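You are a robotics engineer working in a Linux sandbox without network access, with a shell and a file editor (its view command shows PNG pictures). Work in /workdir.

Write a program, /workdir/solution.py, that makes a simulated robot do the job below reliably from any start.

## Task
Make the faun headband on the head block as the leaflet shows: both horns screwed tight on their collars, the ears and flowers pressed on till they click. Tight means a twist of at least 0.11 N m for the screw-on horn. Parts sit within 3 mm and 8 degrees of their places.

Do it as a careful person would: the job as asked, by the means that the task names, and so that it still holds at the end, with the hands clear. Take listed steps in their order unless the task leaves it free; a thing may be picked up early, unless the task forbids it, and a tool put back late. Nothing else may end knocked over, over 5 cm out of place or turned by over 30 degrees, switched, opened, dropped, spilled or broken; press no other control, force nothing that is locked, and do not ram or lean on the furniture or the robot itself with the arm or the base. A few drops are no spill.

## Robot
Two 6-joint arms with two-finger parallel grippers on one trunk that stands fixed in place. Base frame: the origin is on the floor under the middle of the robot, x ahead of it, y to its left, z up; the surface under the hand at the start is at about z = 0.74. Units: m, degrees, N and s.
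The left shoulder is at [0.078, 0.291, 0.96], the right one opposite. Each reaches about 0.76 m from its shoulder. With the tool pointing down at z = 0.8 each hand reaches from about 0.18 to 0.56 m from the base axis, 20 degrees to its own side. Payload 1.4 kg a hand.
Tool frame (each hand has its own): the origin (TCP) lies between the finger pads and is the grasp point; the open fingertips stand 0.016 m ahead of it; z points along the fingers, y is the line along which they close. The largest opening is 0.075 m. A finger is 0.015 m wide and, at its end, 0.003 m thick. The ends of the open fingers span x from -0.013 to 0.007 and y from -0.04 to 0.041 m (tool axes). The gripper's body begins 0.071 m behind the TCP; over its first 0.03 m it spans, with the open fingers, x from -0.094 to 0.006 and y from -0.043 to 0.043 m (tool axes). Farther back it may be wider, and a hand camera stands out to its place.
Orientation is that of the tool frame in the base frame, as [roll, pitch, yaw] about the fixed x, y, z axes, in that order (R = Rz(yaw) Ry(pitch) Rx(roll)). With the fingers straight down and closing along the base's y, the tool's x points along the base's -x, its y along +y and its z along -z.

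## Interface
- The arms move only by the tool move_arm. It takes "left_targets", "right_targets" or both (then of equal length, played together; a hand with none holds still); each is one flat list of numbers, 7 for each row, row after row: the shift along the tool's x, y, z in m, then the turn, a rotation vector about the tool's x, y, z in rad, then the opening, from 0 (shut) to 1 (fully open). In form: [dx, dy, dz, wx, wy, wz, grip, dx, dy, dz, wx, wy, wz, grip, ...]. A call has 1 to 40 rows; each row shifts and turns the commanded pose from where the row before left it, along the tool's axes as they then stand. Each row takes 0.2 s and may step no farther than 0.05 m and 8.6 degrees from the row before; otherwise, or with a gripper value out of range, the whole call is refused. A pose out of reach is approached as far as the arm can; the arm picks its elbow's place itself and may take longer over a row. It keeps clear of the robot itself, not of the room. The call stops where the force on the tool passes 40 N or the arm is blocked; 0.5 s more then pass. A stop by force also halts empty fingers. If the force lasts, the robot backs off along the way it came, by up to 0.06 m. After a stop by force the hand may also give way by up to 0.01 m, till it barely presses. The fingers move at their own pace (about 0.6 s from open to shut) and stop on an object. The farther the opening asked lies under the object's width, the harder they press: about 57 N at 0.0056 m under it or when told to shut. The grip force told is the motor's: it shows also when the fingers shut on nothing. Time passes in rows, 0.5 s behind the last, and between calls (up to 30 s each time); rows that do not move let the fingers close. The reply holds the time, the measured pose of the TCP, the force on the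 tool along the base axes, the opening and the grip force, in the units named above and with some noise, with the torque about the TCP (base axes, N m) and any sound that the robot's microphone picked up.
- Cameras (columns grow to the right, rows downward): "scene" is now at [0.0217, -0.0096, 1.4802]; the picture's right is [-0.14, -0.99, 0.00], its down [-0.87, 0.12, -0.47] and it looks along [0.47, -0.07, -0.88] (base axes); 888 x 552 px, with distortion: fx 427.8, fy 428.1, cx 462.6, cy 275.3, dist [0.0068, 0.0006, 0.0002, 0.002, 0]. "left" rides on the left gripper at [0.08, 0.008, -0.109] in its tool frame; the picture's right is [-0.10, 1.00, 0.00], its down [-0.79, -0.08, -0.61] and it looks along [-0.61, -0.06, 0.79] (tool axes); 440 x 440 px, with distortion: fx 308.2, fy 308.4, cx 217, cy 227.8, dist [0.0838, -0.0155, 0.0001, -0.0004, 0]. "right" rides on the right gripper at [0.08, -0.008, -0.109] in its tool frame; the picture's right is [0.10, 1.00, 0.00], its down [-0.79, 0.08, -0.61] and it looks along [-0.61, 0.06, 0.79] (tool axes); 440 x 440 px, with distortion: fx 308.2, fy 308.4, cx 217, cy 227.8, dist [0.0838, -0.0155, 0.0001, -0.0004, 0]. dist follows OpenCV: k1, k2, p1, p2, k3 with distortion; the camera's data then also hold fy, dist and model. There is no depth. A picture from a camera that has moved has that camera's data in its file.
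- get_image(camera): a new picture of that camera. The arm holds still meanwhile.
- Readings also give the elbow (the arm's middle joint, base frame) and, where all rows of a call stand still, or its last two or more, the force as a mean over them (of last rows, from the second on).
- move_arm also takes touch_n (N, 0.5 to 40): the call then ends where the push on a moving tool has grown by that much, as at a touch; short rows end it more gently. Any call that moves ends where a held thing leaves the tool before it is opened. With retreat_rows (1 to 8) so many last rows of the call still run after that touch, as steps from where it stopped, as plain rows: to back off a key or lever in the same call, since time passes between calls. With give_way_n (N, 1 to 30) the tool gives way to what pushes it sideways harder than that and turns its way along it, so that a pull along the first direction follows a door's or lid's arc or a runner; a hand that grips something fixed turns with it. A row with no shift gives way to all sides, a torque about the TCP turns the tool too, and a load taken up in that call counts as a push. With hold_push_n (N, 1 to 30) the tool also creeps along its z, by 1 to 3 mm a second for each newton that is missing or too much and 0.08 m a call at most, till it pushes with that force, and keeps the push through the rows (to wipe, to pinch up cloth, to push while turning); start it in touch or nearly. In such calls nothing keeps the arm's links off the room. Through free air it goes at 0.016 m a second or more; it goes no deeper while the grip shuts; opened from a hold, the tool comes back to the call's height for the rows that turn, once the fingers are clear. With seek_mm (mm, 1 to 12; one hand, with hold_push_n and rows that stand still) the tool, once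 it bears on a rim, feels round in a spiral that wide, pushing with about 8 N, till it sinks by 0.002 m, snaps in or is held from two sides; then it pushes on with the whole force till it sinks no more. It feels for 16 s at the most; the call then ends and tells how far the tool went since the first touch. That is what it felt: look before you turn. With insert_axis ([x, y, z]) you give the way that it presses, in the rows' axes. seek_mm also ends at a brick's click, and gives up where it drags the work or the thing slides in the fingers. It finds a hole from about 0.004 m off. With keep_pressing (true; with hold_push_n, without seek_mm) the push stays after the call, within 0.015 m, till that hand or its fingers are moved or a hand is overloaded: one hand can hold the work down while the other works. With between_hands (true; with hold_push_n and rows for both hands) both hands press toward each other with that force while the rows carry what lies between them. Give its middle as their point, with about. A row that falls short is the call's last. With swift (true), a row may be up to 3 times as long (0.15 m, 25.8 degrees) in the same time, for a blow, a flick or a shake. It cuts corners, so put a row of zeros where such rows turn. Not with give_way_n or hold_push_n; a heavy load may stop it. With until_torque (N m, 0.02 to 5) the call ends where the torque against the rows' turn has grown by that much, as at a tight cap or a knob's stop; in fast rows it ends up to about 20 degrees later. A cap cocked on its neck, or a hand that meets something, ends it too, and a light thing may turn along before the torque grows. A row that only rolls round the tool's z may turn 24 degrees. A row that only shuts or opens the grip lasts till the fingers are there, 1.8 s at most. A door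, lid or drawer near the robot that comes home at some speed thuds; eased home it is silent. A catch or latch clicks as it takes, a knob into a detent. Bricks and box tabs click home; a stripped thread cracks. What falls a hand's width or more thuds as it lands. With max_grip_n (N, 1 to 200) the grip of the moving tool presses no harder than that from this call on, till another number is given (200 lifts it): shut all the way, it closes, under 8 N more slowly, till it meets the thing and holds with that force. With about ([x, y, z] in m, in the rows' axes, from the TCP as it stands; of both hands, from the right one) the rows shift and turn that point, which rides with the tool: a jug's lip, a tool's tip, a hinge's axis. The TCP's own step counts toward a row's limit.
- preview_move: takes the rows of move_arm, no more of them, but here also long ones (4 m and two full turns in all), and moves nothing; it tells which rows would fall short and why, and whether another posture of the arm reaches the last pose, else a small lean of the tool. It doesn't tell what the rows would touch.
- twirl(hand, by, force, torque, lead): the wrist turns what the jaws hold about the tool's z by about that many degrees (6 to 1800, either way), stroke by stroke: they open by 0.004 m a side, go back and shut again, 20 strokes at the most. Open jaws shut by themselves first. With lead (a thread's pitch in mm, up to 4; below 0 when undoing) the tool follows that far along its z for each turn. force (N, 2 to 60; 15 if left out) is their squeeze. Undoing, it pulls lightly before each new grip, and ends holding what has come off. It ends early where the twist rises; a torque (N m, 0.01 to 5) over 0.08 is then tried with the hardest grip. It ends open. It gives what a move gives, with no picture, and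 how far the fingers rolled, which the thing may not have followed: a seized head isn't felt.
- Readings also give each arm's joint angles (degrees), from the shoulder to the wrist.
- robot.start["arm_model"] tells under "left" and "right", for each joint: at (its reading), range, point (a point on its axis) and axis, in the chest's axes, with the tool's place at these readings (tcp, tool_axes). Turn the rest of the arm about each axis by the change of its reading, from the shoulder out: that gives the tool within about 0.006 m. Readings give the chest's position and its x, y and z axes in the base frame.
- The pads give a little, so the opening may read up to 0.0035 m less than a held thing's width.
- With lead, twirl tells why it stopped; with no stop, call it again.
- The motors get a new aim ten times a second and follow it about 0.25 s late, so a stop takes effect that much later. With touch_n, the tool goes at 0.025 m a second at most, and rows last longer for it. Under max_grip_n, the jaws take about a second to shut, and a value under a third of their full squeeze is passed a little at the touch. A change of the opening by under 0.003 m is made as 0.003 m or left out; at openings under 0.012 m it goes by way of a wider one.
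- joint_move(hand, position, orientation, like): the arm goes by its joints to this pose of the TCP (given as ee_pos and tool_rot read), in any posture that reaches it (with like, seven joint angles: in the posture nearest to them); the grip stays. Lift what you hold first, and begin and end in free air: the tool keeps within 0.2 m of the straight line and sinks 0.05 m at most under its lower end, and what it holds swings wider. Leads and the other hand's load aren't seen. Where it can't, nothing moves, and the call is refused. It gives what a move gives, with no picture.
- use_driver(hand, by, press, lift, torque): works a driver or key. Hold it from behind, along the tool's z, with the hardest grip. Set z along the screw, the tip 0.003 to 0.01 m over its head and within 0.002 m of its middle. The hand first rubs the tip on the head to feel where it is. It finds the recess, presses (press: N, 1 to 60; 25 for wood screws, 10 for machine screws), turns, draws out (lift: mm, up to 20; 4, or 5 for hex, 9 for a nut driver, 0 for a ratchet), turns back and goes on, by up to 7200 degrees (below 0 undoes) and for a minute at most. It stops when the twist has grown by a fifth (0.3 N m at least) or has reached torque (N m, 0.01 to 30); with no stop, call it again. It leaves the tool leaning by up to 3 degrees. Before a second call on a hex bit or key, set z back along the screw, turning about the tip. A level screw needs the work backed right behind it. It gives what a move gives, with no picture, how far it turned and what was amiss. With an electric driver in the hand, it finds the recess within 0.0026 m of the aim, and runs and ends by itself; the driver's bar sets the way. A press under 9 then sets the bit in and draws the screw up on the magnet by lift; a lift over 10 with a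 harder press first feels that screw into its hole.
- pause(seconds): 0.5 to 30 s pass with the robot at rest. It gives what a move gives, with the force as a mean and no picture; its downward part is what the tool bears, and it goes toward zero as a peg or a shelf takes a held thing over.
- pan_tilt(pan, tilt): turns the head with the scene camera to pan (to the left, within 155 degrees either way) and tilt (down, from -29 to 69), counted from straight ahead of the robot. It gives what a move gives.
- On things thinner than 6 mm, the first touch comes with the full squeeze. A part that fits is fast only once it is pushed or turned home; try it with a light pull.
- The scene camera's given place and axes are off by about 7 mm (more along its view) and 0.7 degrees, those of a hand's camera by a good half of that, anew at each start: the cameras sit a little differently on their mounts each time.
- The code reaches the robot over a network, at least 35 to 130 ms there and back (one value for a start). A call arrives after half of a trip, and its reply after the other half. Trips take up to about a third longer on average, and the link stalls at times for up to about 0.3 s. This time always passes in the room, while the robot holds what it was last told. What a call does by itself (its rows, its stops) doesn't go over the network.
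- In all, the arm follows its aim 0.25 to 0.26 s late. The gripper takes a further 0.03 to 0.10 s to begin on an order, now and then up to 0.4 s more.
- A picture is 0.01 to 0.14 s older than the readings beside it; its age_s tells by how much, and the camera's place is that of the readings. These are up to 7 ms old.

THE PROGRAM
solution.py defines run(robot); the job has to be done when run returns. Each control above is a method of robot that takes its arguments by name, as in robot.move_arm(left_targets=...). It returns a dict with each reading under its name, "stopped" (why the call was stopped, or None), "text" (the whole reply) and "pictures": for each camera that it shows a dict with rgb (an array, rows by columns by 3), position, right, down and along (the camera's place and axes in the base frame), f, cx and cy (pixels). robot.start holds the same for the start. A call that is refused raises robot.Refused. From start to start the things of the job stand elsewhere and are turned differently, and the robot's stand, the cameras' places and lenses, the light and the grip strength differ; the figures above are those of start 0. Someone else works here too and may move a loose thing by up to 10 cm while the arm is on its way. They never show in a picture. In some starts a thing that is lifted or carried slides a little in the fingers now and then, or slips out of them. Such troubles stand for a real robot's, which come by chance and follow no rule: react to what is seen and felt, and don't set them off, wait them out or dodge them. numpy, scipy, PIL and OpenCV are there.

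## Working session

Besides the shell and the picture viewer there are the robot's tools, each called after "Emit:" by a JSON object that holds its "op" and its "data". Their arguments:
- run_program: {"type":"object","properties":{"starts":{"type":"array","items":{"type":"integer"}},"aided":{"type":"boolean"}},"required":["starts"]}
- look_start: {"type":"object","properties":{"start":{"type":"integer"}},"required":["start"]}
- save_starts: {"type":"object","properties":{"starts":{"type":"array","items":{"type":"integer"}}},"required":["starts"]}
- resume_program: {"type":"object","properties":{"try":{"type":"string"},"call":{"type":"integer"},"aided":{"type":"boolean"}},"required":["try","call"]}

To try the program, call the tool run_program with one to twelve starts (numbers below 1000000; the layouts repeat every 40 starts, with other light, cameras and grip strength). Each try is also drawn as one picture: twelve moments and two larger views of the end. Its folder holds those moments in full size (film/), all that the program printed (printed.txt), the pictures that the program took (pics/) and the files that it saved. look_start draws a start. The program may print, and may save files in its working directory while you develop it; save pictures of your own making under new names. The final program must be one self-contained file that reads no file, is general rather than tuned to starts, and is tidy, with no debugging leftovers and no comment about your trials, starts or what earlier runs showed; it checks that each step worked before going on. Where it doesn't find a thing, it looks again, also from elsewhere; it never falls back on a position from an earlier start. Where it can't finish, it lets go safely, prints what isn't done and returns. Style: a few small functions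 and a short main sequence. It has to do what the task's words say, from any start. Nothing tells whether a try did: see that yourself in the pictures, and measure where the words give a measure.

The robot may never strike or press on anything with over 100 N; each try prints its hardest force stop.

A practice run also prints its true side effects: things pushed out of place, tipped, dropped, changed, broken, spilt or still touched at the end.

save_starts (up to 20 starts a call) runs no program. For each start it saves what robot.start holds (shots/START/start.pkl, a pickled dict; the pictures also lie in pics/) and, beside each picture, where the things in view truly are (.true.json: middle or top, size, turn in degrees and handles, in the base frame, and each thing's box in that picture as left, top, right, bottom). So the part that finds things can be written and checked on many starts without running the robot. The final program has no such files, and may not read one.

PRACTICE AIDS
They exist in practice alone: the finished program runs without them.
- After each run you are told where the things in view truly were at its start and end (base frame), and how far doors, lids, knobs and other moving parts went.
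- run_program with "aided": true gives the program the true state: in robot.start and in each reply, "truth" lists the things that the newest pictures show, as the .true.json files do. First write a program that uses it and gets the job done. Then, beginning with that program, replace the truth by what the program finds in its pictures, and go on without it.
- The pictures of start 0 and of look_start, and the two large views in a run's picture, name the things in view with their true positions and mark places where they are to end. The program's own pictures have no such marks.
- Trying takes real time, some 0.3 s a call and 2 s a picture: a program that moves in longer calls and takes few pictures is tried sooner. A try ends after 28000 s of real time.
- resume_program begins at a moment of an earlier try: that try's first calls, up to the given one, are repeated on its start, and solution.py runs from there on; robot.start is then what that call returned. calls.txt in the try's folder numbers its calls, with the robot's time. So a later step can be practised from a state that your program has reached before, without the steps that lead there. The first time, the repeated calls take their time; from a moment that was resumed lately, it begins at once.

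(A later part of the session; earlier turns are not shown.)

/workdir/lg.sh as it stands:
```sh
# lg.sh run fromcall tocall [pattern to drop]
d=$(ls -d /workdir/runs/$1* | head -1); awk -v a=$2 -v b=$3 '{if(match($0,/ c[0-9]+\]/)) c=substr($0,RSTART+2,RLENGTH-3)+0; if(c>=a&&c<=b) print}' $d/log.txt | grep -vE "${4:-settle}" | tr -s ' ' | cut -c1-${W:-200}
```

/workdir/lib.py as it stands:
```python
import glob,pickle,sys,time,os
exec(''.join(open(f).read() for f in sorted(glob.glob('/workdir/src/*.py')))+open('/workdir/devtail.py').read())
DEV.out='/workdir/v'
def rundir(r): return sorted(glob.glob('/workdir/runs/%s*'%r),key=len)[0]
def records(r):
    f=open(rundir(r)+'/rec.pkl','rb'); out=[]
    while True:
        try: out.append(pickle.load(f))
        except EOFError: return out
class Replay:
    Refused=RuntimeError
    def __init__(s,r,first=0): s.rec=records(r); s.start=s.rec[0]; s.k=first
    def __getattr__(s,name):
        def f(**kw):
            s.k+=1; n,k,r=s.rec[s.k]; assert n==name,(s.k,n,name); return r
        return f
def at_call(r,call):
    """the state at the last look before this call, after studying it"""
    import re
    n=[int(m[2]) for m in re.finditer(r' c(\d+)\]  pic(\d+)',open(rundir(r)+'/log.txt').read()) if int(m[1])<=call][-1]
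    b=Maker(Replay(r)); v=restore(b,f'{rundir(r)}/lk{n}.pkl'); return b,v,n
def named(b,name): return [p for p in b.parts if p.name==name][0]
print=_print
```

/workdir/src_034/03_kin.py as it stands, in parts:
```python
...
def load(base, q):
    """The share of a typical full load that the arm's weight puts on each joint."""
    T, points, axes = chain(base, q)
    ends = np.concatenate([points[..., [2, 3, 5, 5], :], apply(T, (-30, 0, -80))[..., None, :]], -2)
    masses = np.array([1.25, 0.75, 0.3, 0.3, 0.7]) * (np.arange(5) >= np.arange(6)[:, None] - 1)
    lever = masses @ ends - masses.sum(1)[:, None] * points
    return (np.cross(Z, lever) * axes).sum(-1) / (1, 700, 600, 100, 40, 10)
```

Emit:
{"op": "run_program", "data": {"starts": [36,37,38,39,65,45,46,41,40,42,43,44], "aided": true}}

```text
start 36: the program ran to its end; ended at 2455 s after 1060 calls; force stops 0; side effects: none; picture: runs/034_start36/film.png
truly, at the start (base frame, m): vine headband middle [0.591, 0.34, 0.815], turned -98.0 degrees; moss collar middle [0.458, -0.267, 0.754], turned 128.0 degrees; moss collar middle [0.347, 0.015, 0.754], turned 98.0 degrees; screw-on horn middle [0.318, -0.279, 0.752], turned -163.0 degrees; left faun ear middle [0.37, 0.122, 0.754], turned 80.0 degrees; screw-on horn middle [0.546, -0.288, 0.761], turned -172.0 degrees; right faun ear middle [0.406, -0.343, 0.754], turned 4.0 degrees; red rose middle [0.453, -0.188, 0.761], turned -125.0 degrees; white daisy middle [0.393, 0.374, 0.761], turned -93.0 degrees; white daisy middle [0.537, 0.208, 0.761], turned -141.0 degrees; pink rose middle [0.448, 0.31, 0.761], turned -105.0 degrees; pink rose middle [0.451, -0.051, 0.761], turned -94.0 degrees; yellow sunflower middle [0.498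, 0.276, 0.761], turned 115.0 degrees; dial thermometer middle [0.588, -0.455, 0.801], turned -90.0 degrees; filling funnel middle [0.588, -0.55, 0.808], turned -90.0 degrees; cup rack middle [0.7, -0.52, 0.783], turned -90.0 degrees
truly, at the end (base frame, m): vine headband middle [0.461, 0.075, 0.855], turned -90.0 degrees; moss collar middle [0.481, 0.033, 0.907], turned -169.0 degrees; moss collar middle [0.481, 0.115, 0.907], turned -174.0 degrees; screw-on horn middle [0.486, 0.115, 0.949], turned -92.0 degrees; left faun ear middle [0.482, 0.189, 0.88], turned -91.0 degrees; screw-on horn middle [0.486, 0.033, 0.949], turned -93.0 degrees; right faun ear middle [0.48, -0.04, 0.88], turned -89.0 degrees; red rose middle [0.434, 0.075, 0.913], turned -21.0 degrees; white daisy middle [0.437, 0.109, 0.907], turned -49.0 degrees; white daisy middle [0.436, 0.041, 0.907], turned -10.0 degrees; pink rose middle [0.446, 0.141, 0.89], turned -135.0 degrees; pink rose middle [0.445, 0.009, 0.89], turned -93.0 degrees; yellow sunflower middle [0.481, 0.075, 0.919], turned 149.0 degrees; filling funnel middle [0.588, -0.55, 0.808], turned -90.0 degrees; dial thermometer middle [0.588, -0.455, 0.801], turned -90.0 degrees
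The faun headband is made.

start 37: the program ran to its end; ended at 2610 s after 1147 calls; force stops 0; side effects: none; picture: runs/034_start37/film.png
truly, at the start (base frame, m): vine headband middle [0.481, 0.37, 0.811], turned -149.0 degrees; moss collar middle [0.517, -0.025, 0.753], turned 29.0 degrees; moss collar middle [0.266, 0.001, 0.754], turned 92.0 degrees; screw-on horn middle [0.357, -0.292, 0.761], turned 40.0 degrees; left faun ear middle [0.236, 0.362, 0.751], turned -15.0 degrees; screw-on horn middle [0.499, -0.204, 0.761], turned -19.0 degrees; right faun ear middle [0.24, -0.4, 0.75], turned -9.0 degrees; red rose middle [0.458, -0.336, 0.761], turned 111.0 degrees; white daisy middle [0.259, 0.427, 0.761], turned 84.0 degrees; white daisy middle [0.508, -0.263, 0.761], turned 79.0 degrees; pink rose middle [0.344, 0.406, 0.761], turned 52.0 degrees; pink rose middle [0.234, -0.08, 0.752], turned -84.0 degrees; yellow sunflower middle [0.348, 0.162, 0.761], turned -113.0 degrees; dial thermometer middle [0.488, -0.505, 0.801], turned -90.0 degrees; filling funnel middle [0.488, -0.6, 0.808], turned -90.0 degrees; head block middle [0.38, 0.025, 0.824], turned -90.0 degrees
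truly, at the end (base frame, m): vine headband middle [0.361, 0.025, 0.855], turned -91.0 degrees; moss collar middle [0.381, -0.016, 0.907], turned 94.0 degrees; moss collar middle [0.382, 0.065, 0.907], turned -9.0 degrees; screw-on horn middle [0.385, -0.017, 0.949], turned -93.0 degrees; left faun ear middle [0.383, 0.139, 0.88], turned -90.0 degrees; screw-on horn middle [0.387, 0.065, 0.949], turned -93.0 degrees; right faun ear middle [0.379, -0.09, 0.88], turned -90.0 degrees; red rose middle [0.334, 0.026, 0.913], turned -119.0 degrees; white daisy middle [0.338, 0.059, 0.907], turned 131.0 degrees; white daisy middle [0.336, -0.009, 0.907], turned 32.0 degrees; pink rose middle [0.347, 0.091, 0.89], turned 22.0 degrees; pink rose middle [0.344, -0.041, 0.89], turned -120.0 degrees; yellow sunflower middle [0.381, 0.024, 0.919], turned -17.0 degrees; dial thermometer middle [0.488, -0.505, 0.801], turned -90.0 degrees; filling funnel middle [0.488, -0.6, 0.808], turned -90.0 degrees; brown pellet cup middle [0.485, -0.72, 0.779], turned -90.0 degrees
The faun headband is made.

start 38: the program ran to its end; ended at 2863 s after 1236 calls; force stops 0; side effects: none; picture: runs/034_start38/film.png
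truly, at the start (base frame, m): vine headband middle [0.48, 0.411, 0.811], turned 63.0 degrees; moss collar middle [0.405, -0.303, 0.754], turned 113.0 degrees; moss collar middle [0.282, -0.16, 0.75], turned -33.0 degrees; screw-on horn middle [0.323, -0.24, 0.764], turned 48.0 degrees; left faun ear middle [0.362, 0.447, 0.752], turned 125.0 degrees; screw-on horn middle [0.533, -0.235, 0.761], turned -7.0 degrees; right faun ear middle [0.533, -0.31, 0.754], turned 36.0 degrees; red rose middle [0.3, 0.033, 0.761], turned 89.0 degrees; white daisy middle [0.363, 0.366, 0.761], turned -161.0 degrees; white daisy middle [0.394, -0.106, 0.761], turned 151.0 degrees; pink rose middle [0.579, -0.112, 0.754], turned 75.0 degrees; pink rose middle [0.285, -0.314, 0.752], turned -168.0 degrees; yellow sunflower middle [0.381, 0.147, 0.761], turned -25.0 degrees; head block middle [0.43, 0.025, 0.824], turned -90.0 degrees; headband board middle [0.43, 0.025, 0.754], turned -90.0 degrees
truly, at the end (base frame, m): vine headband middle [0.411, 0.025, 0.855], turned -90.0 degrees; moss collar middle [0.431, -0.017, 0.907], turned 86.0 degrees; moss collar middle [0.43, 0.065, 0.907], turned 30.0 degrees; screw-on horn middle [0.436, -0.016, 0.949], turned -91.0 degrees; left faun ear middle [0.429, 0.139, 0.88], turned -88.0 degrees; screw-on horn middle [0.436, 0.066, 0.949], turned -92.0 degrees; right faun ear middle [0.431, -0.09, 0.88], turned -89.0 degrees; red rose middle [0.384, 0.025, 0.913], turned 90.0 degrees; white daisy middle [0.387, 0.059, 0.907], turned 139.0 degrees; white daisy middle [0.387, -0.009, 0.907], turned 179.0 degrees; pink rose middle [0.395, 0.091, 0.89], turned -1.0 degrees; pink rose middle [0.396, -0.041, 0.89], turned -41.0 degrees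; yellow sunflower middle [0.431, 0.025, 0.919], turned -17.0 degrees; dial thermometer middle [0.538, -0.505, 0.801], turned -90.0 degrees; filling funnel middle [0.538, -0.6, 0.808], turned -90.0 degrees; brown pellet cup middle [0.535, -0.72, 0.779], turned -90.0 degrees
The faun headband is made.

start 39: the program ran to its end; ended at 2538 s after 1081 calls; force stops 0; side effects: none; picture: runs/034_start39/film.png
truly, at the start (base frame, m): vine headband middle [0.462, 0.489, 0.811], turned -70.0 degrees; moss collar middle [0.562, 0.195, 0.754], turned 178.0 degrees; moss collar middle [0.293, 0.062, 0.753], turned -36.0 degrees; screw-on horn middle [0.297, -0.307, 0.757], turned -172.0 degrees; left faun ear middle [0.54, 0.338, 0.754], turned 106.0 degrees; screw-on horn middle [0.436, -0.229, 0.761], turned 39.0 degrees; right faun ear middle [0.423, -0.172, 0.754], turned 149.0 degrees; red rose middle [0.397, -0.307, 0.751], turned 154.0 degrees; white daisy middle [0.32, 0.417, 0.761], turned 4.0 degrees; white daisy middle [0.531, -0.193, 0.761], turned 180.0 degrees; pink rose middle [0.302, 0.171, 0.761], turned -19.0 degrees; pink rose middle [0.296, -0.216, 0.761], turned -99.0 degrees; yellow sunflower middle [0.323, -0.003, 0.761], turned -7.0 degrees; head block middle [0.43, 0.125, 0.824], turned -90.0 degrees; headband board middle [0.43, 0.125, 0.754], turned -90.0 degrees; dial thermometer middle [0.538, -0.405, 0.801], turned -90.0 degrees
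truly, at the end (base frame, m): vine headband middle [0.41, 0.126, 0.855], turned -90.0 degrees; moss collar middle [0.43, 0.166, 0.907], turned -159.0 degrees; moss collar middle [0.429, 0.085, 0.907], turned -111.0 degrees; screw-on horn middle [0.434, 0.085, 0.949], turned -88.0 degrees; left faun ear middle [0.43, 0.241, 0.88], turned -91.0 degrees; screw-on horn middle [0.434, 0.166, 0.949], turned -95.0 degrees; right faun ear middle [0.43, 0.011, 0.88], turned -90.0 degrees; red rose middle [0.382, 0.126, 0.913], turned -63.0 degrees; white daisy middle [0.386, 0.16, 0.907], turned 59.0 degrees; white daisy middle [0.385, 0.092, 0.907], turned 170.0 degrees; pink rose middle [0.395, 0.192, 0.89], turned 5.0 degrees; pink rose middle [0.394, 0.06, 0.89], turned -117.0 degrees; yellow sunflower middle [0.429, 0.126, 0.919], turned 56.0 degrees; filling funnel middle [0.538, -0.5, 0.808], turned -90.0 degrees; dial thermometer middle [0.538, -0.405, 0.801], turned -90.0 degrees; brown pellet cup middle [0.535, -0.62, 0.779], turned -90.0 degrees
right horn: it is not where it was
The faun headband is made.

start 65: the program ran to its end; ended at 2589 s after 1117 calls; force stops 0; side effects: none; picture: runs/034_start65/film.png
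truly, at the start (base frame, m): vine headband middle [0.442, 0.277, 0.815], turned -139.0 degrees; moss collar middle [0.403, -0.163, 0.754], turned 65.0 degrees; moss collar middle [0.233, -0.207, 0.75], turned 73.0 degrees; screw-on horn middle [0.268, -0.122, 0.761], turned -96.0 degrees; left faun ear middle [0.256, 0.116, 0.754], turned 80.0 degrees; screw-on horn middle [0.491, -0.053, 0.761], turned 175.0 degrees; right faun ear middle [0.371, -0.346, 0.754], turned 97.0 degrees; red rose middle [0.419, -0.369, 0.761], turned -33.0 degrees; white daisy middle [0.29, 0.344, 0.761], turned 170.0 degrees; white daisy middle [0.484, -0.281, 0.761], turned 40.0 degrees; pink rose middle [0.411, 0.415, 0.761], turned 151.0 degrees; pink rose middle [0.227, -0.032, 0.753], turned -100.0 degrees; yellow sunflower middle [0.23, 0.064, 0.754], turned -108.0 degrees; head block middle [0.38, 0.025, 0.824], turned -90.0 degrees; headband board middle [0.38, 0.025, 0.754], turned -90.0 degrees; dial thermometer middle [0.488, -0.505, 0.801], turned -90.0 degrees
truly, at the end (base frame, m): vine headband middle [0.361, 0.026, 0.855], turned -90.0 degrees; moss collar middle [0.382, 0.066, 0.907], turned 81.0 degrees; moss collar middle [0.381, -0.015, 0.907], turned 27.0 degrees; screw-on horn middle [0.386, -0.015, 0.949], turned -88.0 degrees; left faun ear middle [0.382, 0.14, 0.88], turned -91.0 degrees; screw-on horn middle [0.386, 0.067, 0.949], turned -91.0 degrees; right faun ear middle [0.381, -0.089, 0.88], turned -89.0 degrees; red rose middle [0.334, 0.026, 0.913], turned 100.0 degrees; white daisy middle [0.337, 0.06, 0.907], turned -44.0 degrees; white daisy middle [0.337, -0.008, 0.907], turned -18.0 degrees; pink rose middle [0.346, 0.092, 0.89], turned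 -5.0 degrees; pink rose middle [0.345, -0.04, 0.89], turned 78.0 degrees; yellow sunflower middle [0.381, 0.026, 0.919], turned 39.0 degrees; dial thermometer middle [0.488, -0.505, 0.801], turned -90.0 degrees; filling funnel middle [0.488, -0.6, 0.808], turned -90.0 degrees; brown pellet cup middle [0.485, -0.72, 0.779], turned -90.0 degrees
The faun headband is made.

start 45: the program ran to its end; ended at 3437 s after 1709 calls; force stops 1, the hardest at 40 N; side effects: none; picture: runs/034_start45/film.png
truly, at the start (base frame, m): vine headband middle [0.414, 0.408, 0.811], turned -16.0 degrees; moss collar middle [0.214, 0.002, 0.754], turned 158.0 degrees; moss collar middle [0.454, 0.061, 0.754], turned 116.0 degrees; screw-on horn middle [0.301, 0.288, 0.761], turned -26.0 degrees; left faun ear middle [0.207, 0.295, 0.753], turned 113.0 degrees; screw-on horn middle [0.365, -0.251, 0.761], turned -1.0 degrees; right faun ear middle [0.427, -0.034, 0.754], turned -45.0 degrees; red rose middle [0.201, -0.317, 0.752], turned -89.0 degrees; white daisy middle [0.346, 0.509, 0.761], turned -88.0 degrees; white daisy middle [0.409, -0.185, 0.761], turned -174.0 degrees; pink rose middle [0.182, 0.459, 0.752], turned -144.0 degrees; pink rose middle [0.279, 0.009, 0.761], turned 60.0 degrees; yellow sunflower middle [0.199, 0.568, 0.752], turned 78.0 degrees; dial thermometer middle [0.438, -0.405, 0.801], turned -90.0 degrees; filling funnel middle [0.438, -0.5, 0.808], turned -90.0 degrees; cup rack middle [0.55, -0.47, 0.783], turned -90.0 degrees
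truly, at the end (base frame, m): vine headband middle [0.311, 0.124, 0.855], turned -91.0 degrees; moss collar middle [0.33, 0.083, 0.907], turned -85.0 degrees; moss collar middle [0.332, 0.164, 0.907], turned 116.0 degrees; screw-on horn middle [0.336, 0.165, 0.949], turned -93.0 degrees; left faun ear middle [0.332, 0.239, 0.88], turned -91.0 degrees; screw-on horn middle [0.335, 0.083, 0.949], turned -89.0 degrees; right faun ear middle [0.331, 0.009, 0.88], turned -87.0 degrees; red rose middle [0.283, 0.125, 0.913], turned -90.0 degrees; white daisy middle [0.287, 0.159, 0.907], turned -166.0 degrees; white daisy middle [0.286, 0.091, 0.907], turned -135.0 degrees; pink rose middle [0.296, 0.191, 0.89], turned -13.0 degrees; pink rose middle [0.294, 0.059, 0.89], turned 41.0 degrees; yellow sunflower middle [0.33, 0.124, 0.919], turned -42.0 degrees; filling funnel middle [0.438, -0.5, 0.808], turned -90.0 degrees; dial thermometer middle [0.438, -0.405, 0.801], turned -90.0 degrees; brown pellet cup middle [0.435, -0.62, 0.779], turned -90.0 degrees
left ear: the fingers missed it
left ear: the fingers missed it
left ear: the fingers missed it
left ear: the left arm finds no clear way
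The faun headband is made.

start 46: the program ran to its end; ended at 3156 s after 1302 calls; force stops 0; side effects: none; picture: runs/034_start46/film.png
truly, at the start (base frame, m): vine headband middle [0.435, 0.23, 0.815], turned -90.0 degrees; moss collar middle [0.239, -0.232, 0.752], turned 94.0 degrees; moss collar middle [0.524, -0.301, 0.751], turned 154.0 degrees; screw-on horn middle [0.229, -0.129, 0.752], turned -130.0 degrees; left faun ear middle [0.233, 0.072, 0.751], turned -177.0 degrees; screw-on horn middle [0.247, -0.326, 0.761], turned -91.0 degrees; right faun ear middle [0.326, -0.439, 0.753], turned 115.0 degrees; red rose middle [0.25, -0.431, 0.761], turned 6.0 degrees; white daisy middle [0.501, 0.312, 0.761], turned 60.0 degrees; white daisy middle [0.397, -0.14, 0.761], turned 158.0 degrees; pink rose middle [0.257, 0.406, 0.752], turned 161.0 degrees; pink rose middle [0.445, -0.386, 0.761], turned -11.0 degrees; yellow sunflower middle [0.26, -0.007, 0.761], turned -68.0 degrees; head block middle [0.38, -0.025, 0.824], turned -90.0 degrees; headband board middle [0.38, -0.025, 0.754], turned -90.0 degrees; dial thermometer middle [0.488, -0.555, 0.801], turned -90.0 degrees
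truly, at the end (base frame, m): vine headband middle [0.362, -0.025, 0.855], turned -90.0 degrees; moss collar middle [0.381, 0.016, 0.907], turned 179.0 degrees; moss collar middle [0.382, -0.066, 0.907], turned -4.0 degrees; screw-on horn middle [0.387, 0.016, 0.949], turned -93.0 degrees; left faun ear middle [0.382, 0.09, 0.88], turned -90.0 degrees; screw-on horn middle [0.387, -0.066, 0.949], turned -93.0 degrees; right faun ear middle [0.383, -0.14, 0.88], turned -86.0 degrees; red rose middle [0.334, -0.025, 0.913], turned 15.0 degrees; white daisy middle [0.337, 0.009, 0.907], turned 22.0 degrees; white daisy middle [0.337, -0.059, 0.907], turned -23.0 degrees; pink rose middle [0.347, 0.041, 0.89], turned 11.0 degrees; pink rose middle [0.346, -0.091, 0.89], turned 130.0 degrees; yellow sunflower middle [0.381, -0.025, 0.919], turned 20.0 degrees; dial thermometer middle [0.488, -0.555, 0.801], turned -90.0 degrees; filling funnel middle [0.488, -0.65, 0.808], turned -90.0 degrees; brown pellet cup middle [0.485, -0.77, 0.779], turned -90.0 degrees
left collar: the left arm finds no clear way
left collar: the left arm finds no clear way
left collar: the left arm finds no clear way
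left collar: the left arm finds no clear way
right collar: it is not where it was
left ear: it is not where it was
left daisy: it is not where it was
right daisy: it does not go onto its pin
The faun headband is made.

start 41: the program ran to its end; ended at 3064 s after 1289 calls; force stops 0; side effects: none; picture: runs/034_start41/film.png
truly, at the start (base frame, m): vine headband middle [0.52, 0.309, 0.811], turned 124.0 degrees; moss collar middle [0.434, -0.358, 0.754], turned 94.0 degrees; moss collar middle [0.354, -0.381, 0.754], turned 110.0 degrees; screw-on horn middle [0.519, 0.123, 0.76], turned 75.0 degrees; left faun ear middle [0.356, 0.167, 0.754], turned 98.0 degrees; screw-on horn middle [0.262, -0.231, 0.761], turned -155.0 degrees; right faun ear middle [0.509, -0.247, 0.753], turned -111.0 degrees; red rose middle [0.508, 0.004, 0.761], turned 41.0 degrees; white daisy middle [0.455, 0.17, 0.761], turned 101.0 degrees; white daisy middle [0.253, -0.301, 0.761], turned -24.0 degrees; pink rose middle [0.346, 0.27, 0.761], turned 9.0 degrees; pink rose middle [0.234, -0.124, 0.752], turned -129.0 degrees; yellow sunflower middle [0.385, 0.337, 0.761], turned -152.0 degrees; head block middle [0.38, -0.025, 0.824], turned -90.0 degrees; headband board middle [0.38, -0.025, 0.754], turned -90.0 degrees; headband leaflet middle [0.656, -0.019, 0.873], turned -89.0 degrees
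truly, at the end (base frame, m): vine headband middle [0.361, -0.025, 0.855], turned -91.0 degrees; moss collar middle [0.382, 0.016, 0.907], turned 124.0 degrees; moss collar middle [0.38, -0.066, 0.907], turned 130.0 degrees; screw-on horn middle [0.385, -0.066, 0.949], turned -92.0 degrees; left faun ear middle [0.383, 0.09, 0.88], turned -91.0 degrees; screw-on horn middle [0.386, 0.016, 0.949], turned -92.0 degrees; right faun ear middle [0.38, -0.14, 0.88], turned -88.0 degrees; red rose middle [0.333, -0.024, 0.913], turned 51.0 degrees; white daisy middle [0.337, 0.01, 0.907], turned 107.0 degrees; white daisy middle [0.336, -0.058, 0.907], turned 40.0 degrees; pink rose middle [0.347, 0.042, 0.89], turned 18.0 degrees; pink rose middle [0.344, -0.09, 0.89], turned 157.0 degrees; yellow sunflower middle [0.38, -0.025, 0.919], turned -106.0 degrees; dial thermometer middle [0.488, -0.555, 0.801], turned -90.0 degrees; filling funnel middle [0.488, -0.65, 0.808], turned -90.0 degrees; brown pellet cup middle [0.485, -0.77, 0.779], turned -90.0 degrees
The faun headband is made.

start 40: the program ran to its end; ended at 2715 s after 1130 calls; force stops 0; side effects: none; picture: runs/034_start40/film.png
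truly, at the start (base frame, m): vine headband middle [0.535, 0.23, 0.815], turned -90.0 degrees; moss collar middle [0.467, -0.432, 0.754], turned -49.0 degrees; moss collar middle [0.584, -0.186, 0.754], turned -167.0 degrees; screw-on horn middle [0.615, 0.139, 0.762], turned 90.0 degrees; left faun ear middle [0.346, 0.256, 0.753], turned 151.0 degrees; screw-on horn middle [0.447, -0.282, 0.761], turned 36.0 degrees; right faun ear middle [0.531, -0.239, 0.754], turned 13.0 degrees; red rose middle [0.461, -0.344, 0.761], turned -28.0 degrees; white daisy middle [0.413, 0.412, 0.752], turned -103.0 degrees; white daisy middle [0.331, 0.13, 0.752], turned -147.0 degrees; pink rose middle [0.453, 0.158, 0.761], turned 65.0 degrees; pink rose middle [0.377, -0.192, 0.761], turned -17.0 degrees; yellow sunflower middle [0.459, 0.292, 0.761], turned -85.0 degrees; head block middle [0.48, -0.025, 0.824], turned -90.0 degrees; dial thermometer middle [0.588, -0.555, 0.801], turned -90.0 degrees; headband board middle [0.48, -0.025, 0.754], turned -90.0 degrees
truly, at the end (base frame, m): vine headband middle [0.461, -0.025, 0.855], turned -90.0 degrees; moss collar middle [0.481, -0.065, 0.907], turned -53.0 degrees; moss collar middle [0.48, 0.015, 0.907], turned -68.0 degrees; screw-on horn middle [0.486, -0.066, 0.949], turned -90.0 degrees; left faun ear middle [0.481, 0.09, 0.88], turned -90.0 degrees; screw-on horn middle [0.486, 0.016, 0.949], turned -91.0 degrees; right faun ear middle [0.48, -0.14, 0.88], turned -91.0 degrees; red rose middle [0.434, -0.025, 0.913], turned 3.0 degrees; white daisy middle [0.437, 0.009, 0.907], turned -27.0 degrees; white daisy middle [0.437, -0.059, 0.907], turned 108.0 degrees; pink rose middle [0.446, 0.041, 0.89], turned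 80.0 degrees; pink rose middle [0.446, -0.091, 0.89], turned 88.0 degrees; yellow sunflower middle [0.481, -0.025, 0.919], turned -29.0 degrees; dial thermometer middle [0.588, -0.555, 0.801], turned -90.0 degrees; filling funnel middle [0.588, -0.65, 0.808], turned -90.0 degrees
right ear: the left arm finds no clear way
The faun headband is made.

start 42: the program ran to its end; ended at 2536 s after 1044 calls; force stops 0; side effects: none; picture: runs/034_start42/film.png
truly, at the start (base frame, m): vine headband middle [0.564, 0.419, 0.811], turned -143.0 degrees; moss collar middle [0.4, -0.343, 0.754], turned -96.0 degrees; moss collar middle [0.598, -0.101, 0.754], turned 73.0 degrees; screw-on horn middle [0.574, -0.249, 0.761], turned -119.0 degrees; left faun ear middle [0.574, 0.229, 0.754], turned -31.0 degrees; screw-on horn middle [0.363, -0.148, 0.761], turned 126.0 degrees; right faun ear middle [0.493, -0.126, 0.754], turned -166.0 degrees; red rose middle [0.606, -0.014, 0.761], turned -179.0 degrees; white daisy middle [0.354, 0.083, 0.761], turned -134.0 degrees; white daisy middle [0.626, -0.27, 0.752], turned -81.0 degrees; pink rose middle [0.382, -0.047, 0.761], turned -68.0 degrees; pink rose middle [0.494, -0.226, 0.761], turned 149.0 degrees; yellow sunflower middle [0.469, 0.275, 0.761], turned -70.0 degrees; head block middle [0.48, 0.075, 0.824], turned -90.0 degrees; headband board middle [0.48, 0.075, 0.754], turned -90.0 degrees; dial thermometer middle [0.588, -0.455, 0.801], turned -90.0 degrees
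truly, at the end (base frame, m): vine headband middle [0.461, 0.075, 0.855], turned -90.0 degrees; moss collar middle [0.48, 0.034, 0.907], turned -71.0 degrees; moss collar middle [0.481, 0.115, 0.907], turned -160.0 degrees; screw-on horn middle [0.486, 0.034, 0.949], turned -92.0 degrees; left faun ear middle [0.481, 0.19, 0.88], turned -90.0 degrees; screw-on horn middle [0.486, 0.116, 0.949], turned -92.0 degrees; right faun ear middle [0.482, -0.04, 0.88], turned -88.0 degrees; red rose middle [0.434, 0.075, 0.913], turned -149.0 degrees; white daisy middle [0.437, 0.041, 0.907], turned -170.0 degrees; white daisy middle [0.437, 0.109, 0.907], turned 16.0 degrees; pink rose middle [0.446, 0.141, 0.89], turned -111.0 degrees; pink rose middle [0.446, 0.009, 0.89], turned 176.0 degrees; yellow sunflower middle [0.481, 0.075, 0.919], turned -30.0 degrees; dial thermometer middle [0.588, -0.455, 0.801], turned -90.0 degrees
The faun headband is made.

start 43: the program ran to its end; ended at 2989 s after 1292 calls; force stops 0; side effects: none; picture: runs/034_start43/film.png
truly, at the start (base frame, m): vine headband middle [0.506, 0.32, 0.815], turned 58.0 degrees; moss collar middle [0.532, -0.194, 0.754], turned 77.0 degrees; moss collar middle [0.441, -0.319, 0.745], turned 78.0 degrees; screw-on horn middle [0.615, -0.048, 0.762], turned 90.0 degrees; left faun ear middle [0.419, 0.565, 0.75], turned 43.0 degrees; screw-on horn middle [0.466, -0.218, 0.761], turned -126.0 degrees; right faun ear middle [0.444, -0.017, 0.756], turned -150.0 degrees; red rose middle [0.5, -0.282, 0.761], turned 41.0 degrees; white daisy middle [0.331, 0.449, 0.752], turned -35.0 degrees; white daisy middle [0.351, 0.183, 0.761], turned 139.0 degrees; pink rose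 middle [0.608, -0.192, 0.761], turned 104.0 degrees; yellow sunflower middle [0.337, 0.05, 0.752], turned -54.0 degrees; filling funnel middle [0.588, -0.5, 0.808], turned -90.0 degrees; head block middle [0.48, 0.125, 0.824], turned -90.0 degrees; headband board middle [0.48, 0.125, 0.754], turned -90.0 degrees; cup rack middle [0.7, -0.47, 0.783], turned -90.0 degrees
truly, at the end (base frame, m): vine headband middle [0.461, 0.125, 0.855], turned -91.0 degrees; moss collar middle [0.482, 0.165, 0.907], turned 93.0 degrees; moss collar middle [0.48, 0.084, 0.907], turned -161.0 degrees; screw-on horn middle [0.486, 0.166, 0.949], turned -91.0 degrees; left faun ear middle [0.483, 0.239, 0.88], turned -92.0 degrees; screw-on horn middle [0.484, 0.084, 0.949], turned -91.0 degrees; right faun ear middle [0.478, 0.01, 0.88], turned -90.0 degrees; red rose middle [0.433, 0.126, 0.913], turned 72.0 degrees; white daisy middle [0.437, 0.16, 0.907], turned -6.0 degrees; white daisy middle [0.435, 0.092, 0.907], turned 68.0 degrees; pink rose middle [0.444, 0.06, 0.89], turned 135.0 degrees; pink rose middle [0.447, 0.192, 0.89], turned 18.0 degrees; yellow sunflower middle [0.48, 0.125, 0.919], turned 30.0 degrees; filling funnel middle [0.588, -0.5, 0.808], turned -90.0 degrees
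left collar: it is not where it was
left collar: it is not where it was
The faun headband is made.

start 44: the program ran to its end; ended at 3831 s after 1645 calls; force stops 0; side effects: none; picture: runs/034_start44/film.png
truly, at the start (base frame, m): vine headband middle [0.537, 0.414, 0.815], turned -38.0 degrees; moss collar middle [0.606, 0.133, 0.754], turned 43.0 degrees; moss collar middle [0.496, -0.25, 0.754], turned -110.0 degrees; screw-on horn middle [0.361, -0.194, 0.761], turned -166.0 degrees; left faun ear middle [0.542, 0.2, 0.754], turned 16.0 degrees; screw-on horn middle [0.623, -0.162, 0.76], turned 60.0 degrees; right faun ear middle [0.423, -0.085, 0.754], turned 65.0 degrees; red rose middle [0.346, -0.136, 0.761], turned 29.0 degrees; white daisy middle [0.332, 0.044, 0.751], turned -31.0 degrees; white daisy middle [0.347, -0.316, 0.761], turned 29.0 degrees; pink rose middle [0.61, 0.016, 0.761], turned -70.0 degrees; pink rose middle [0.331, -0.06, 0.752], turned 119.0 degrees; yellow sunflower middle [0.286, 0.131, 0.752], turned 80.0 degrees; head block middle [0.48, 0.075, 0.824], turned -90.0 degrees; headband board middle [0.48, 0.075, 0.754], turned -90.0 degrees
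truly, at the end (base frame, m): vine headband middle [0.461, 0.075, 0.855], turned -91.0 degrees; moss collar middle [0.48, 0.035, 0.907], turned 42.0 degrees; moss collar middle [0.481, 0.117, 0.907], turned -121.0 degrees; screw-on horn middle [0.486, 0.116, 0.949], turned -93.0 degrees; left faun ear middle [0.482, 0.19, 0.88], turned -91.0 degrees; screw-on horn middle [0.485, 0.034, 0.949], turned -95.0 degrees; right faun ear middle [0.481, -0.039, 0.88], turned -88.0 degrees; red rose middle [0.434, 0.076, 0.913], turned 30.0 degrees; white daisy middle [0.437, 0.11, 0.907], turned -128.0 degrees; white daisy middle [0.436, 0.042, 0.907], turned -44.0 degrees; pink rose middle [0.446, 0.142, 0.89], turned -113.0 degrees; pink rose middle [0.445, 0.01, 0.89], turned 76.0 degrees; yellow sunflower middle [0.481, 0.075, 0.919], turned 76.0 degrees; dial thermometer middle [0.588, -0.455, 0.801], turned -90.0 degrees; filling funnel middle [0.588, -0.55, 0.808], turned -90.0 degrees
sunflower: the fingers missed it
sunflower: the fingers missed it
sunflower: it is not where it was
sunflower: the fingers missed it
sunflower: it is not where it was
sunflower: the fingers missed it
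sunflower: the fingers missed it
sunflower: the fingers missed it
The faun headband is made.
```

```bash
cd /workdir && export OMP_NUM_THREADS=1 && cat > g8.py <<'E'
from lib import *
import re
# final true poses relative to the true head block (last seen)
NOM={'vine headband':[(-19,0,855)],'moss collar':[(0.5,41,907)],'screw-on horn':[(5.8,41,949)],'left faun ear':[(1.2,114.7,880)],'right faun ear':[(1.2,114.7,880)],'red rose':[(-46.3,0,913)],'white daisy':[(-43.3,34,907)],'pink rose':[(-34.3,66,890)],'yellow sunflower':[(0.7,0,919)]}
for run in sys.argv[1:]:
    d=rundir(run); txt=open(d+'/log.txt').read(); n=int(re.findall(r'\]  pic(\d+)',txt)[-1]); seen={}
    for k in range(n,0,-1):
        for t in pickle.load(open(f'{d}/lk{k}.pkl','rb'))[4] or []:
            if t['name']=='head block': seen.setdefault('head',(k,t['centre'],t['yaw']))
        if seen: break
    print(run,n,seen,re.findall(r"band (\[.*?\]) head (\[.*?\])",txt)[-1],re.findall(r'STRAIGHT (\[.*?\])',txt), txt.count('snap'), txt.count('thud'))
E
python g8.py 034_start{36,37,38,39,65,45,46,41,40,42,43,44}; grep -h "TEXT" runs/034_start*/log.txt | grep -v snap | cut -c1-250
```

```text
034_start36 314 {'head': (314, [0.48, 0.075, 0.824], -90.0)} ('[-3.8 -0.2  0.5  0.1 -0.1  0.9]', '[-0.6  0.2  0.1]') ['[-0.4 -0.3  0.3 -0.2 -0.2 -0.1]'] 16 0
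034_start37 314 {'head': (314, [0.381, 0.025, 0.824], -92.0)} ('[ 0.2 -0.2  0.3 -0.  -0.4 -0.2]', '[-1.6  0.4 -0.5]') ['[ 0.2 -0.2  0.3 -0.  -0.4 -0.2]'] 16 0
034_start38 370 {'head': (370, [0.43, 0.025, 0.824], -90.0)} ('[ 0.2 -0.1 -0.1 -0.1 -0.1 -0.2]', '[0.3 0.2 0. ]') ['[ 0.2 -0.1 -0.1 -0.1 -0.2 -0.2]'] 16 0
034_start39 318 {'head': (318, [0.43, 0.125, 0.824], -90.0)} ('[-0.3  0.   0.1  0.   0.6  0. ]', '[-0.5 -0.1 -0.6]') ['[-0.3  0.1  0.1  0.   0.6 -0. ]'] 16 0
034_start65 313 {'head': (313, [0.38, 0.025, 0.824], -90.0)} ('[ 0.3 -0.1 -0.  -0.2  0.1  0. ]', '[-0.5  0.1 -0.2]') ['[ 0.4 -0.1  0.  -0.3  0.1  0. ]'] 16 0
034_start45 388 {'head': (388, [0.33, 0.124, 0.824], -91.0)} ('[ 0.   0.1  0.4  0.2 -0.1 -0.2]', '[-1.2 -0.2 -0.4]') ['[ 0.   0.1  0.4  0.3 -0.1 -0.2]'] 16 0
034_start46 395 {'head': (395, [0.381, -0.025, 0.824], -90.0)} ('[ 0.4  0.1 -0.2  0.1 -0.4 -0. ]', '[0.1 0.3 0.4]') ['[ 0.4  0.1 -0.2  0.1 -0.3 -0. ]'] 16 0
034_start41 372 {'head': (372, [0.38, -0.025, 0.824], -91.0)} ('[ 0.3  0.2 -0.   0.1 -0.4 -0.2]', '[-0.9 -0.3  0.5]') ['[ 0.3  0.2 -0.1  0.  -0.4 -0.2]'] 16 0
034_start40 330 {'head': (330, [0.48, -0.025, 0.824], -90.0)} ('[ 0.2 -0.1 -0.3  0.2  0.  -0.3]', '[0.3 0.3 0.3]') ['[ 0.2 -0.1 -0.3  0.2  0.1 -0.3]'] 16 0
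034_start42 308 {'head': (308, [0.481, 0.075, 0.824], -90.0)} ('[ 0.  -0.  -0.1  0.3  0.  -0.2]', '[0.  0.2 0.1]') ['[ 0.1 -0.  -0.1  0.3 -0.  -0.2]'] 16 0
034_start43 384 {'head': (384, [0.48, 0.125, 0.824], -91.0)} ('[-3.8 -0.  -0.2  0.3  0.1  0.4]', '[-1.  -0.5  0.2]') ['[ 0.4 -0.2 -0.2 -0.1 -0.1 -0. ]'] 16 0
034_start44 456 {'head': (456, [0.48, 0.075, 0.824], -91.0)} ('[ 0.2 -0.1  0.3  0.3 -0.5 -0.2]', '[-1.  -0.3  0.5]') ['[ 0.2 -0.1  0.3  0.3 -0.5 -0.2]'] 16 0
[2227.8 c1189]   TEXT move_arm stopped in row 1 (left hand): the force on the tool passed its limit at 40 N (the readings are from after the stop); the commanded pose is now the measured one ['stopped in row 1 (left hand): the force on the tool passe
```

```bash
cd /workdir && for s in 45 46 40 44; do echo == $s; grep -E "PRINT|PLAN|GRABBED|TOUCH|fingers" runs/034_start$s/log.txt | grep -B3 -A1 -E "PRINT.*(missed|clear way)" | cut -c1-190; done
```

```text
== 45
[2124.1 c1145]   fingers right (0, 48) -> 31.2 46.4
[2147.8 c1157] TOUCH left ear left 37 [-0.22 -0.24  0.94 -0.97  0.08 -0.21]
[2182.5 c1169]   fingers left (0, 30) -> 18.9 27.5
[2185.5 c1171] PRINT left ear: the fingers missed it ['pick_up', 'grab', 'pinch']
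[2198.4 c1177] TOUCH left ear left 37 [-0.22 -0.45  0.86 -0.97  0.1  -0.2 ]
[2229.3 c1191]   fingers left (0, 30) -> 25.8 5.9
[2232.2 c1193] PRINT left ear: the fingers missed it ['pick_up', 'grab', 'pinch']
[2244.9 c1199] TOUCH left ear left 37 [-0.22 -0.45  0.86 -0.97  0.1  -0.2 ]
[2278.6 c1211]   fingers left (0, 30) -> 22.9 27.1
[2281.6 c1213] PRINT left ear: the fingers missed it ['pick_up', 'grab', 'pinch']
[2294.2 c1219] TOUCH left ear left 37 [-0.16 -0.68  0.71 -0.95 -0.1  -0.3 ]
[2321.4 c1228]   fingers left (0, 30) -> 34.9 28.8
[2323.4 c1230] GRABBED left ear left [-0.4  0.8 -0.5 -2.2  0.9  0.8]
[2323.4 c1230] PLAN left ear left w37 [-0.94 -0.1  -0.32] table | right w22 [-0.97 -0.26  0.  ] air | left w37 [ 0.5  -0.77 -0.4 ] seat 0
[2323.4 c1230] PRINT left ear: the left arm finds no clear way ['carry', 'set_down', 'go', 'route']
[2350.9 c1231] PLAN left ear left w37 [-0.94 -0.1  -0.32] table | right w22 [-0.97 -0.26  0.  ] air | left w37 [ 0.5  -0.77 -0.4 ] seat 0
== 46
[ 152.6 c61] GRABBED headband left [-0.2 -0.2  0.1  0.2 -0.5 -0.5]
[ 152.6 c61] PLAN headband left w6 [ 0.45 -0.54 -0.71] seat 0
[ 211.3 c90] PLAN left collar left w40 [-0.75 -0.43 -0.5 ] seat 75
[ 218.0 c91] PRINT left collar: the left arm finds no clear way ['pick_up', 'grab', 'pinch', 'approach', 'go', 'route']
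[ 247.4 c98] PLAN left collar left w40 [ 0.75  0.43 -0.5 ] seat -105
[ 253.6 c99] PRINT left collar: the left arm finds no clear way ['pick_up', 'grab', 'pinch', 'approach', 'go', 'route']
[ 283.4 c107] PLAN left collar left w40 [ 0.84  0.22 -0.5 ] seat -90
[ 289.9 c108] PRINT left collar: the left arm finds no clear way ['pick_up', 'grab', 'pinch', 'approach', 'go', 'route']
[ 318.9 c115] PLAN left collar left w40 [ 0.75  0.43 -0.5 ] seat -105
[ 324.9 c116] PRINT left collar: the left arm finds no clear way ['pick_up', 'grab', 'pinch', 'approach', 'go', 'route']
[ 354.1 c123] PLAN left collar left w40 [-0.61 -0.35 -0.71] seat 45
== 40
[1957.5 c790] GRABBED right ear left [ 0.9  2.4 -0.2  0.7  2.1 -0.4]
[1957.5 c790] PLAN right ear left w37 [1.   0.   0.04] seat 0
[2004.6 c813] TOUCH right ear right 0 [ 0.68  0.7   0.22  0.25  0.07 -0.97]
[2004.6 c813] PRINT right ear: the left arm finds no clear way ['poke', 'go', 'park', 'route']
[2030.3 c816] TOUCH right ear right 0 [ 0.68  0.7   0.22  0.25  0.07 -0.97]
== 44
[2649.2 c1101] GRABBED sunflower right [-2.7  0.5 -0.9 -0.1 -1.3  5.2]
[2677.0 c1112] TOUCH sunflower right 13.0 [1.   0.   0.   0.   0.26 0.97]
[2700.0 c1124]   fingers right (0, 30) -> 21.3 26.5
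[2703.3 c1126] PRINT sunflower: the fingers missed it ['pick_up', 'grab', 'pinch']
[2718.8 c1132] TOUCH sunflower right 13.0 [ 0.5  -0.87  0.   -0.43 -0.25  0.87]
[2741.2 c1141]   fingers right (0, 30) -> 0.0 6.6
[2744.1 c1143] PRINT sunflower: the fingers missed it ['pick_up', 'grab', 'pinch']
[2761.1 c1149] TOUCH sunflower right 27.0 [ 0.26  0.97  0.   -0.    0.    1.  ]
[2772.1 c1152] PRINT sunflower: it is not where it was ['pick_up', 'grab', 'pinch', 'approach']
[2790.5 c1161] TOUCH sunflower right 13.0 [1.   0.   0.   0.   0.71 0.71]
[2816.2 c1173]   fingers right (0, 30) -> 0.0 0.0
[2819.2 c1175] PRINT sunflower: the fingers missed it ['pick_up', 'grab', 'pinch']
[2834.7 c1181] PRINT sunflower: it is not where it was ['pick_up', 'inspect']
--
[2979.2 c1253] GRABBED sunflower right [-1.8 -1.2  0.8  3.1 -5.3  3.8]
[3006.7 c1264] TOUCH sunflower right 13.0 [ 0.5  -0.87  0.   -0.43 -0.25  0.87]
[3034.6 c1278]   fingers right (0, 30) -> 0.0 10.7
[3037.6 c1280] PRINT sunflower: the fingers missed it ['pick_up', 'grab', 'pinch']
[3054.4 c1286] TOUCH sunflower right 13.0 [ 0.87  0.5   0.   -0.35  0.61  0.71]
--
[3081.9 c1300] GRABBED sunflower right [ 2.8  4.3  0.2  1.9 -3.4  4.2]
[3110.4 c1311] TOUCH sunflower right 13.0 [-0.5  -0.87  0.    0.61 -0.35  0.71]
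[3135.1 c1323]   fingers right (0, 30) -> 0.0 12.5
[3138.1 c1325] PRINT sunflower: the fingers missed it ['pick_up', 'grab', 'pinch']
[3153.8 c1331] TOUCH sunflower left 13.0 [-0.39 -0.9  -0.19 -0.53  0.05  0.84]
[3188.4 c1345]   fingers left (0, 30) -> 0.0 11.3
[3191.4 c1347] PRINT sunflower: the fingers missed it ['pick_up', 'grab', 'pinch']
[3208.5 c1352] TOUCH sunflower right 27.0 [ 0.26  0.97  0.   -0.    0.    1.  ]
```

```bash
cd /workdir && W=230 sh lg.sh 034_start44 1060 1580 "settle| pic| force \[|pushed|adopt|off \[|TEXT" | head -70
```

```text
[2572.1 c1062] TOUCH sunflower right 13.0 [1. 0. 0. 0. 0.26 0.97]
[2594.7 c1074] fingers right (0, 30) -> 11.3 29.7
[2596.8 c1076] GRABBED sunflower right [-1. 1.7 0.3 -0.1 -1.7 4.8]
[2624.2 c1087] TOUCH sunflower right 13.0 [1. 0. 0. 0. 0.26 0.97]
[2647.2 c1099] fingers right (0, 30) -> 11.1 28.7
[2649.2 c1101] GRABBED sunflower right [-2.7 0.5 -0.9 -0.1 -1.3 5.2]
[2677.0 c1112] TOUCH sunflower right 13.0 [1. 0. 0. 0. 0.26 0.97]
[2700.0 c1124] fingers right (0, 30) -> 21.3 26.5
[2703.3 c1126] PRINT sunflower: the fingers missed it ['pick_up', 'grab', 'pinch']
[2718.8 c1132] TOUCH sunflower right 13.0 [ 0.5 -0.87 0. -0.43 -0.25 0.87]
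[2741.2 c1141] fingers right (0, 30) -> 0.0 6.6
[2744.1 c1143] PRINT sunflower: the fingers missed it ['pick_up', 'grab', 'pinch']
[2761.1 c1149] TOUCH sunflower right 27.0 [ 0.26 0.97 0. -0. 0. 1. ]
[2772.1 c1152] PRINT sunflower: it is not where it was ['pick_up', 'grab', 'pinch', 'approach']
[2790.5 c1161] TOUCH sunflower right 13.0 [1. 0. 0. 0. 0.71 0.71]
[2816.2 c1173] fingers right (0, 30) -> 0.0 0.0
[2819.2 c1175] PRINT sunflower: the fingers missed it ['pick_up', 'grab', 'pinch']
[2834.7 c1181] PRINT sunflower: it is not where it was ['pick_up', 'inspect']
[2851.3 c1187] TOUCH sunflower right 13.0 [-1. 0. 0. 0. 0.5 0.87]
[2875.9 c1200] fingers right (0, 30) -> 11.3 30.1
[2877.9 c1202] GRABBED sunflower right [-13.5 -0.4 -1.1 0. 1.2 6.2]
[2897.4 c1213] TOUCH sunflower right 13.0 [ 0.87 -0.5 0. -0.13 -0.22 0.97]
[2922.6 c1225] fingers right (0, 30) -> 11.1 28.9
[2924.6 c1227] GRABBED sunflower right [ 0.9 0.7 0.2 -0.8 -1.3 5.2]
[2954.8 c1239] TOUCH sunflower right 13.0 [ 0.87 0.5 0. -0.35 0.61 0.71]
[2977.2 c1251] fingers right (0, 30) -> 10.5 27.7
[2979.2 c1253] GRABBED sunflower right [-1.8 -1.2 0.8 3.1 -5.3 3.8]
[3006.7 c1264] TOUCH sunflower right 13.0 [ 0.5 -0.87 0. -0.43 -0.25 0.87]
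[3034.6 c1278] fingers right (0, 30) -> 0.0 10.7
[3037.6 c1280] PRINT sunflower: the fingers missed it ['pick_up', 'grab', 'pinch']
[3054.4 c1286] TOUCH sunflower right 13.0 [ 0.87 0.5 0. -0.35 0.61 0.71]
[3079.8 c1298] fingers right (0, 30) -> 11.1 24.3
[3081.9 c1300] GRABBED sunflower right [ 2.8 4.3 0.2 1.9 -3.4 4.2]
[3110.4 c1311] TOUCH sunflower right 13.0 [-0.5 -0.87 0. 0.61 -0.35 0.71]
[3135.1 c1323] fingers right (0, 30) -> 0.0 12.5
[3138.1 c1325] PRINT sunflower: the fingers missed it ['pick_up', 'grab', 'pinch']
[3153.8 c1331] TOUCH sunflower left 13.0 [-0.39 -0.9 -0.19 -0.53 0.05 0.84]
[3188.4 c1345] fingers left (0, 30) -> 0.0 11.3
[3191.4 c1347] PRINT sunflower: the fingers missed it ['pick_up', 'grab', 'pinch']
[3208.5 c1352] TOUCH sunflower right 27.0 [ 0.26 0.97 0. -0. 0. 1. ]
[3232.6 c1364] fingers right (0, 30) -> 25.9 28.1
[3234.6 c1366] GRABBED sunflower right [ 0.4 1.9 0. 1.5 -0.7 1. ]
[3258.9 c1377] TOUCH sunflower right 13.0 [-0.75 -0.66 0.11 -0.25 0.43 0.87]
[3283.1 c1389] fingers right (0, 30) -> 11.3 26.7
[3285.1 c1391] GRABBED sunflower right [-8.3 0.3 4.3 -2.4 3.2 4.8]
[3315.1 c1403] TOUCH sunflower right 13.0 [ 0.87 0.5 0. -0.13 0.22 0.97]
[3340.2 c1415] fingers right (0, 30) -> 11.3 28.1
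[3342.3 c1417] GRABBED sunflower right [-0.8 -0.4 -0.8 1.1 -1.7 4.8]
[3369.0 c1428] TOUCH sunflower right 13.0 [ 0.44 0.87 -0.22 0.33 0.07 0.94]
[3391.5 c1440] fingers right (0, 30) -> 11.1 23.6
[3393.5 c1442] GRABBED sunflower right [-6.3 3.5 -0.8 2.6 0.8 7.3]
[3418.1 c1453] TOUCH sunflower right 13.0 [ 0.44 0.87 -0.22 0.33 0.07 0.94]
[3440.8 c1465] fingers right (0, 30) -> 11.1 28.0
[3442.8 c1467] GRABBED sunflower right [-8. -1.1 -0.6 3.2 0.6 6.8]
[3468.0 c1478] TOUCH sunflower right 13.0 [-0.9 -0.39 0.19 -0.05 0.53 0.84]
[3492.0 c1490] fingers right (0, 30) -> 11.6 22.2
[3494.0 c1492] GRABBED sunflower right [-11.2 6.2 2.6 -1.9 4.9 3.8]
[3524.6 c1504] TOUCH sunflower right 13.0 [ 0.76 -0.62 0.16 -0.54 -0.48 0.69]
[3551.5 c1516] fingers right (0, 30) -> 11.1 23.7
[3553.6 c1518] GRABBED sunflower right [-4. -3.7 -0.9 -2.9 -2.2 4.3]
[3584.7 c1530] PLAN sunflower right w27.0 [ 0.97 0.26 -0. ] table | right w27.0 [ 0.87 -0. -0.5 ] seat 0
[3607.4 c1542] fingers right (0, 30) -> 26.7 27.0
[3609.4 c1544] GRABBED sunflower right [-0.6 -1.3 -0.6 1.3 -0.1 0.3]
[3609.4 c1544] PLAN sunflower right w27.0 [ 0.96 0.27 -0.02] table | right w27.0 [ 0.87 -0. -0.5 ] seat 0
[3631.2 c1555] PLAN sunflower right w27.0 [ 0.87 -0. -0.5 ] seat 0
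[3648.9 c1564] fingers right (0, 30) -> 25.7 28.2
[3651.0 c1566] GRABBED sunflower right [-0.7 2.6 -0.9 -1.5 -0.3 -1.3]
[3651.0 c1566] PLAN sunflower right w27.0 [ 0.89 0.02 -0.46] seat 0
```

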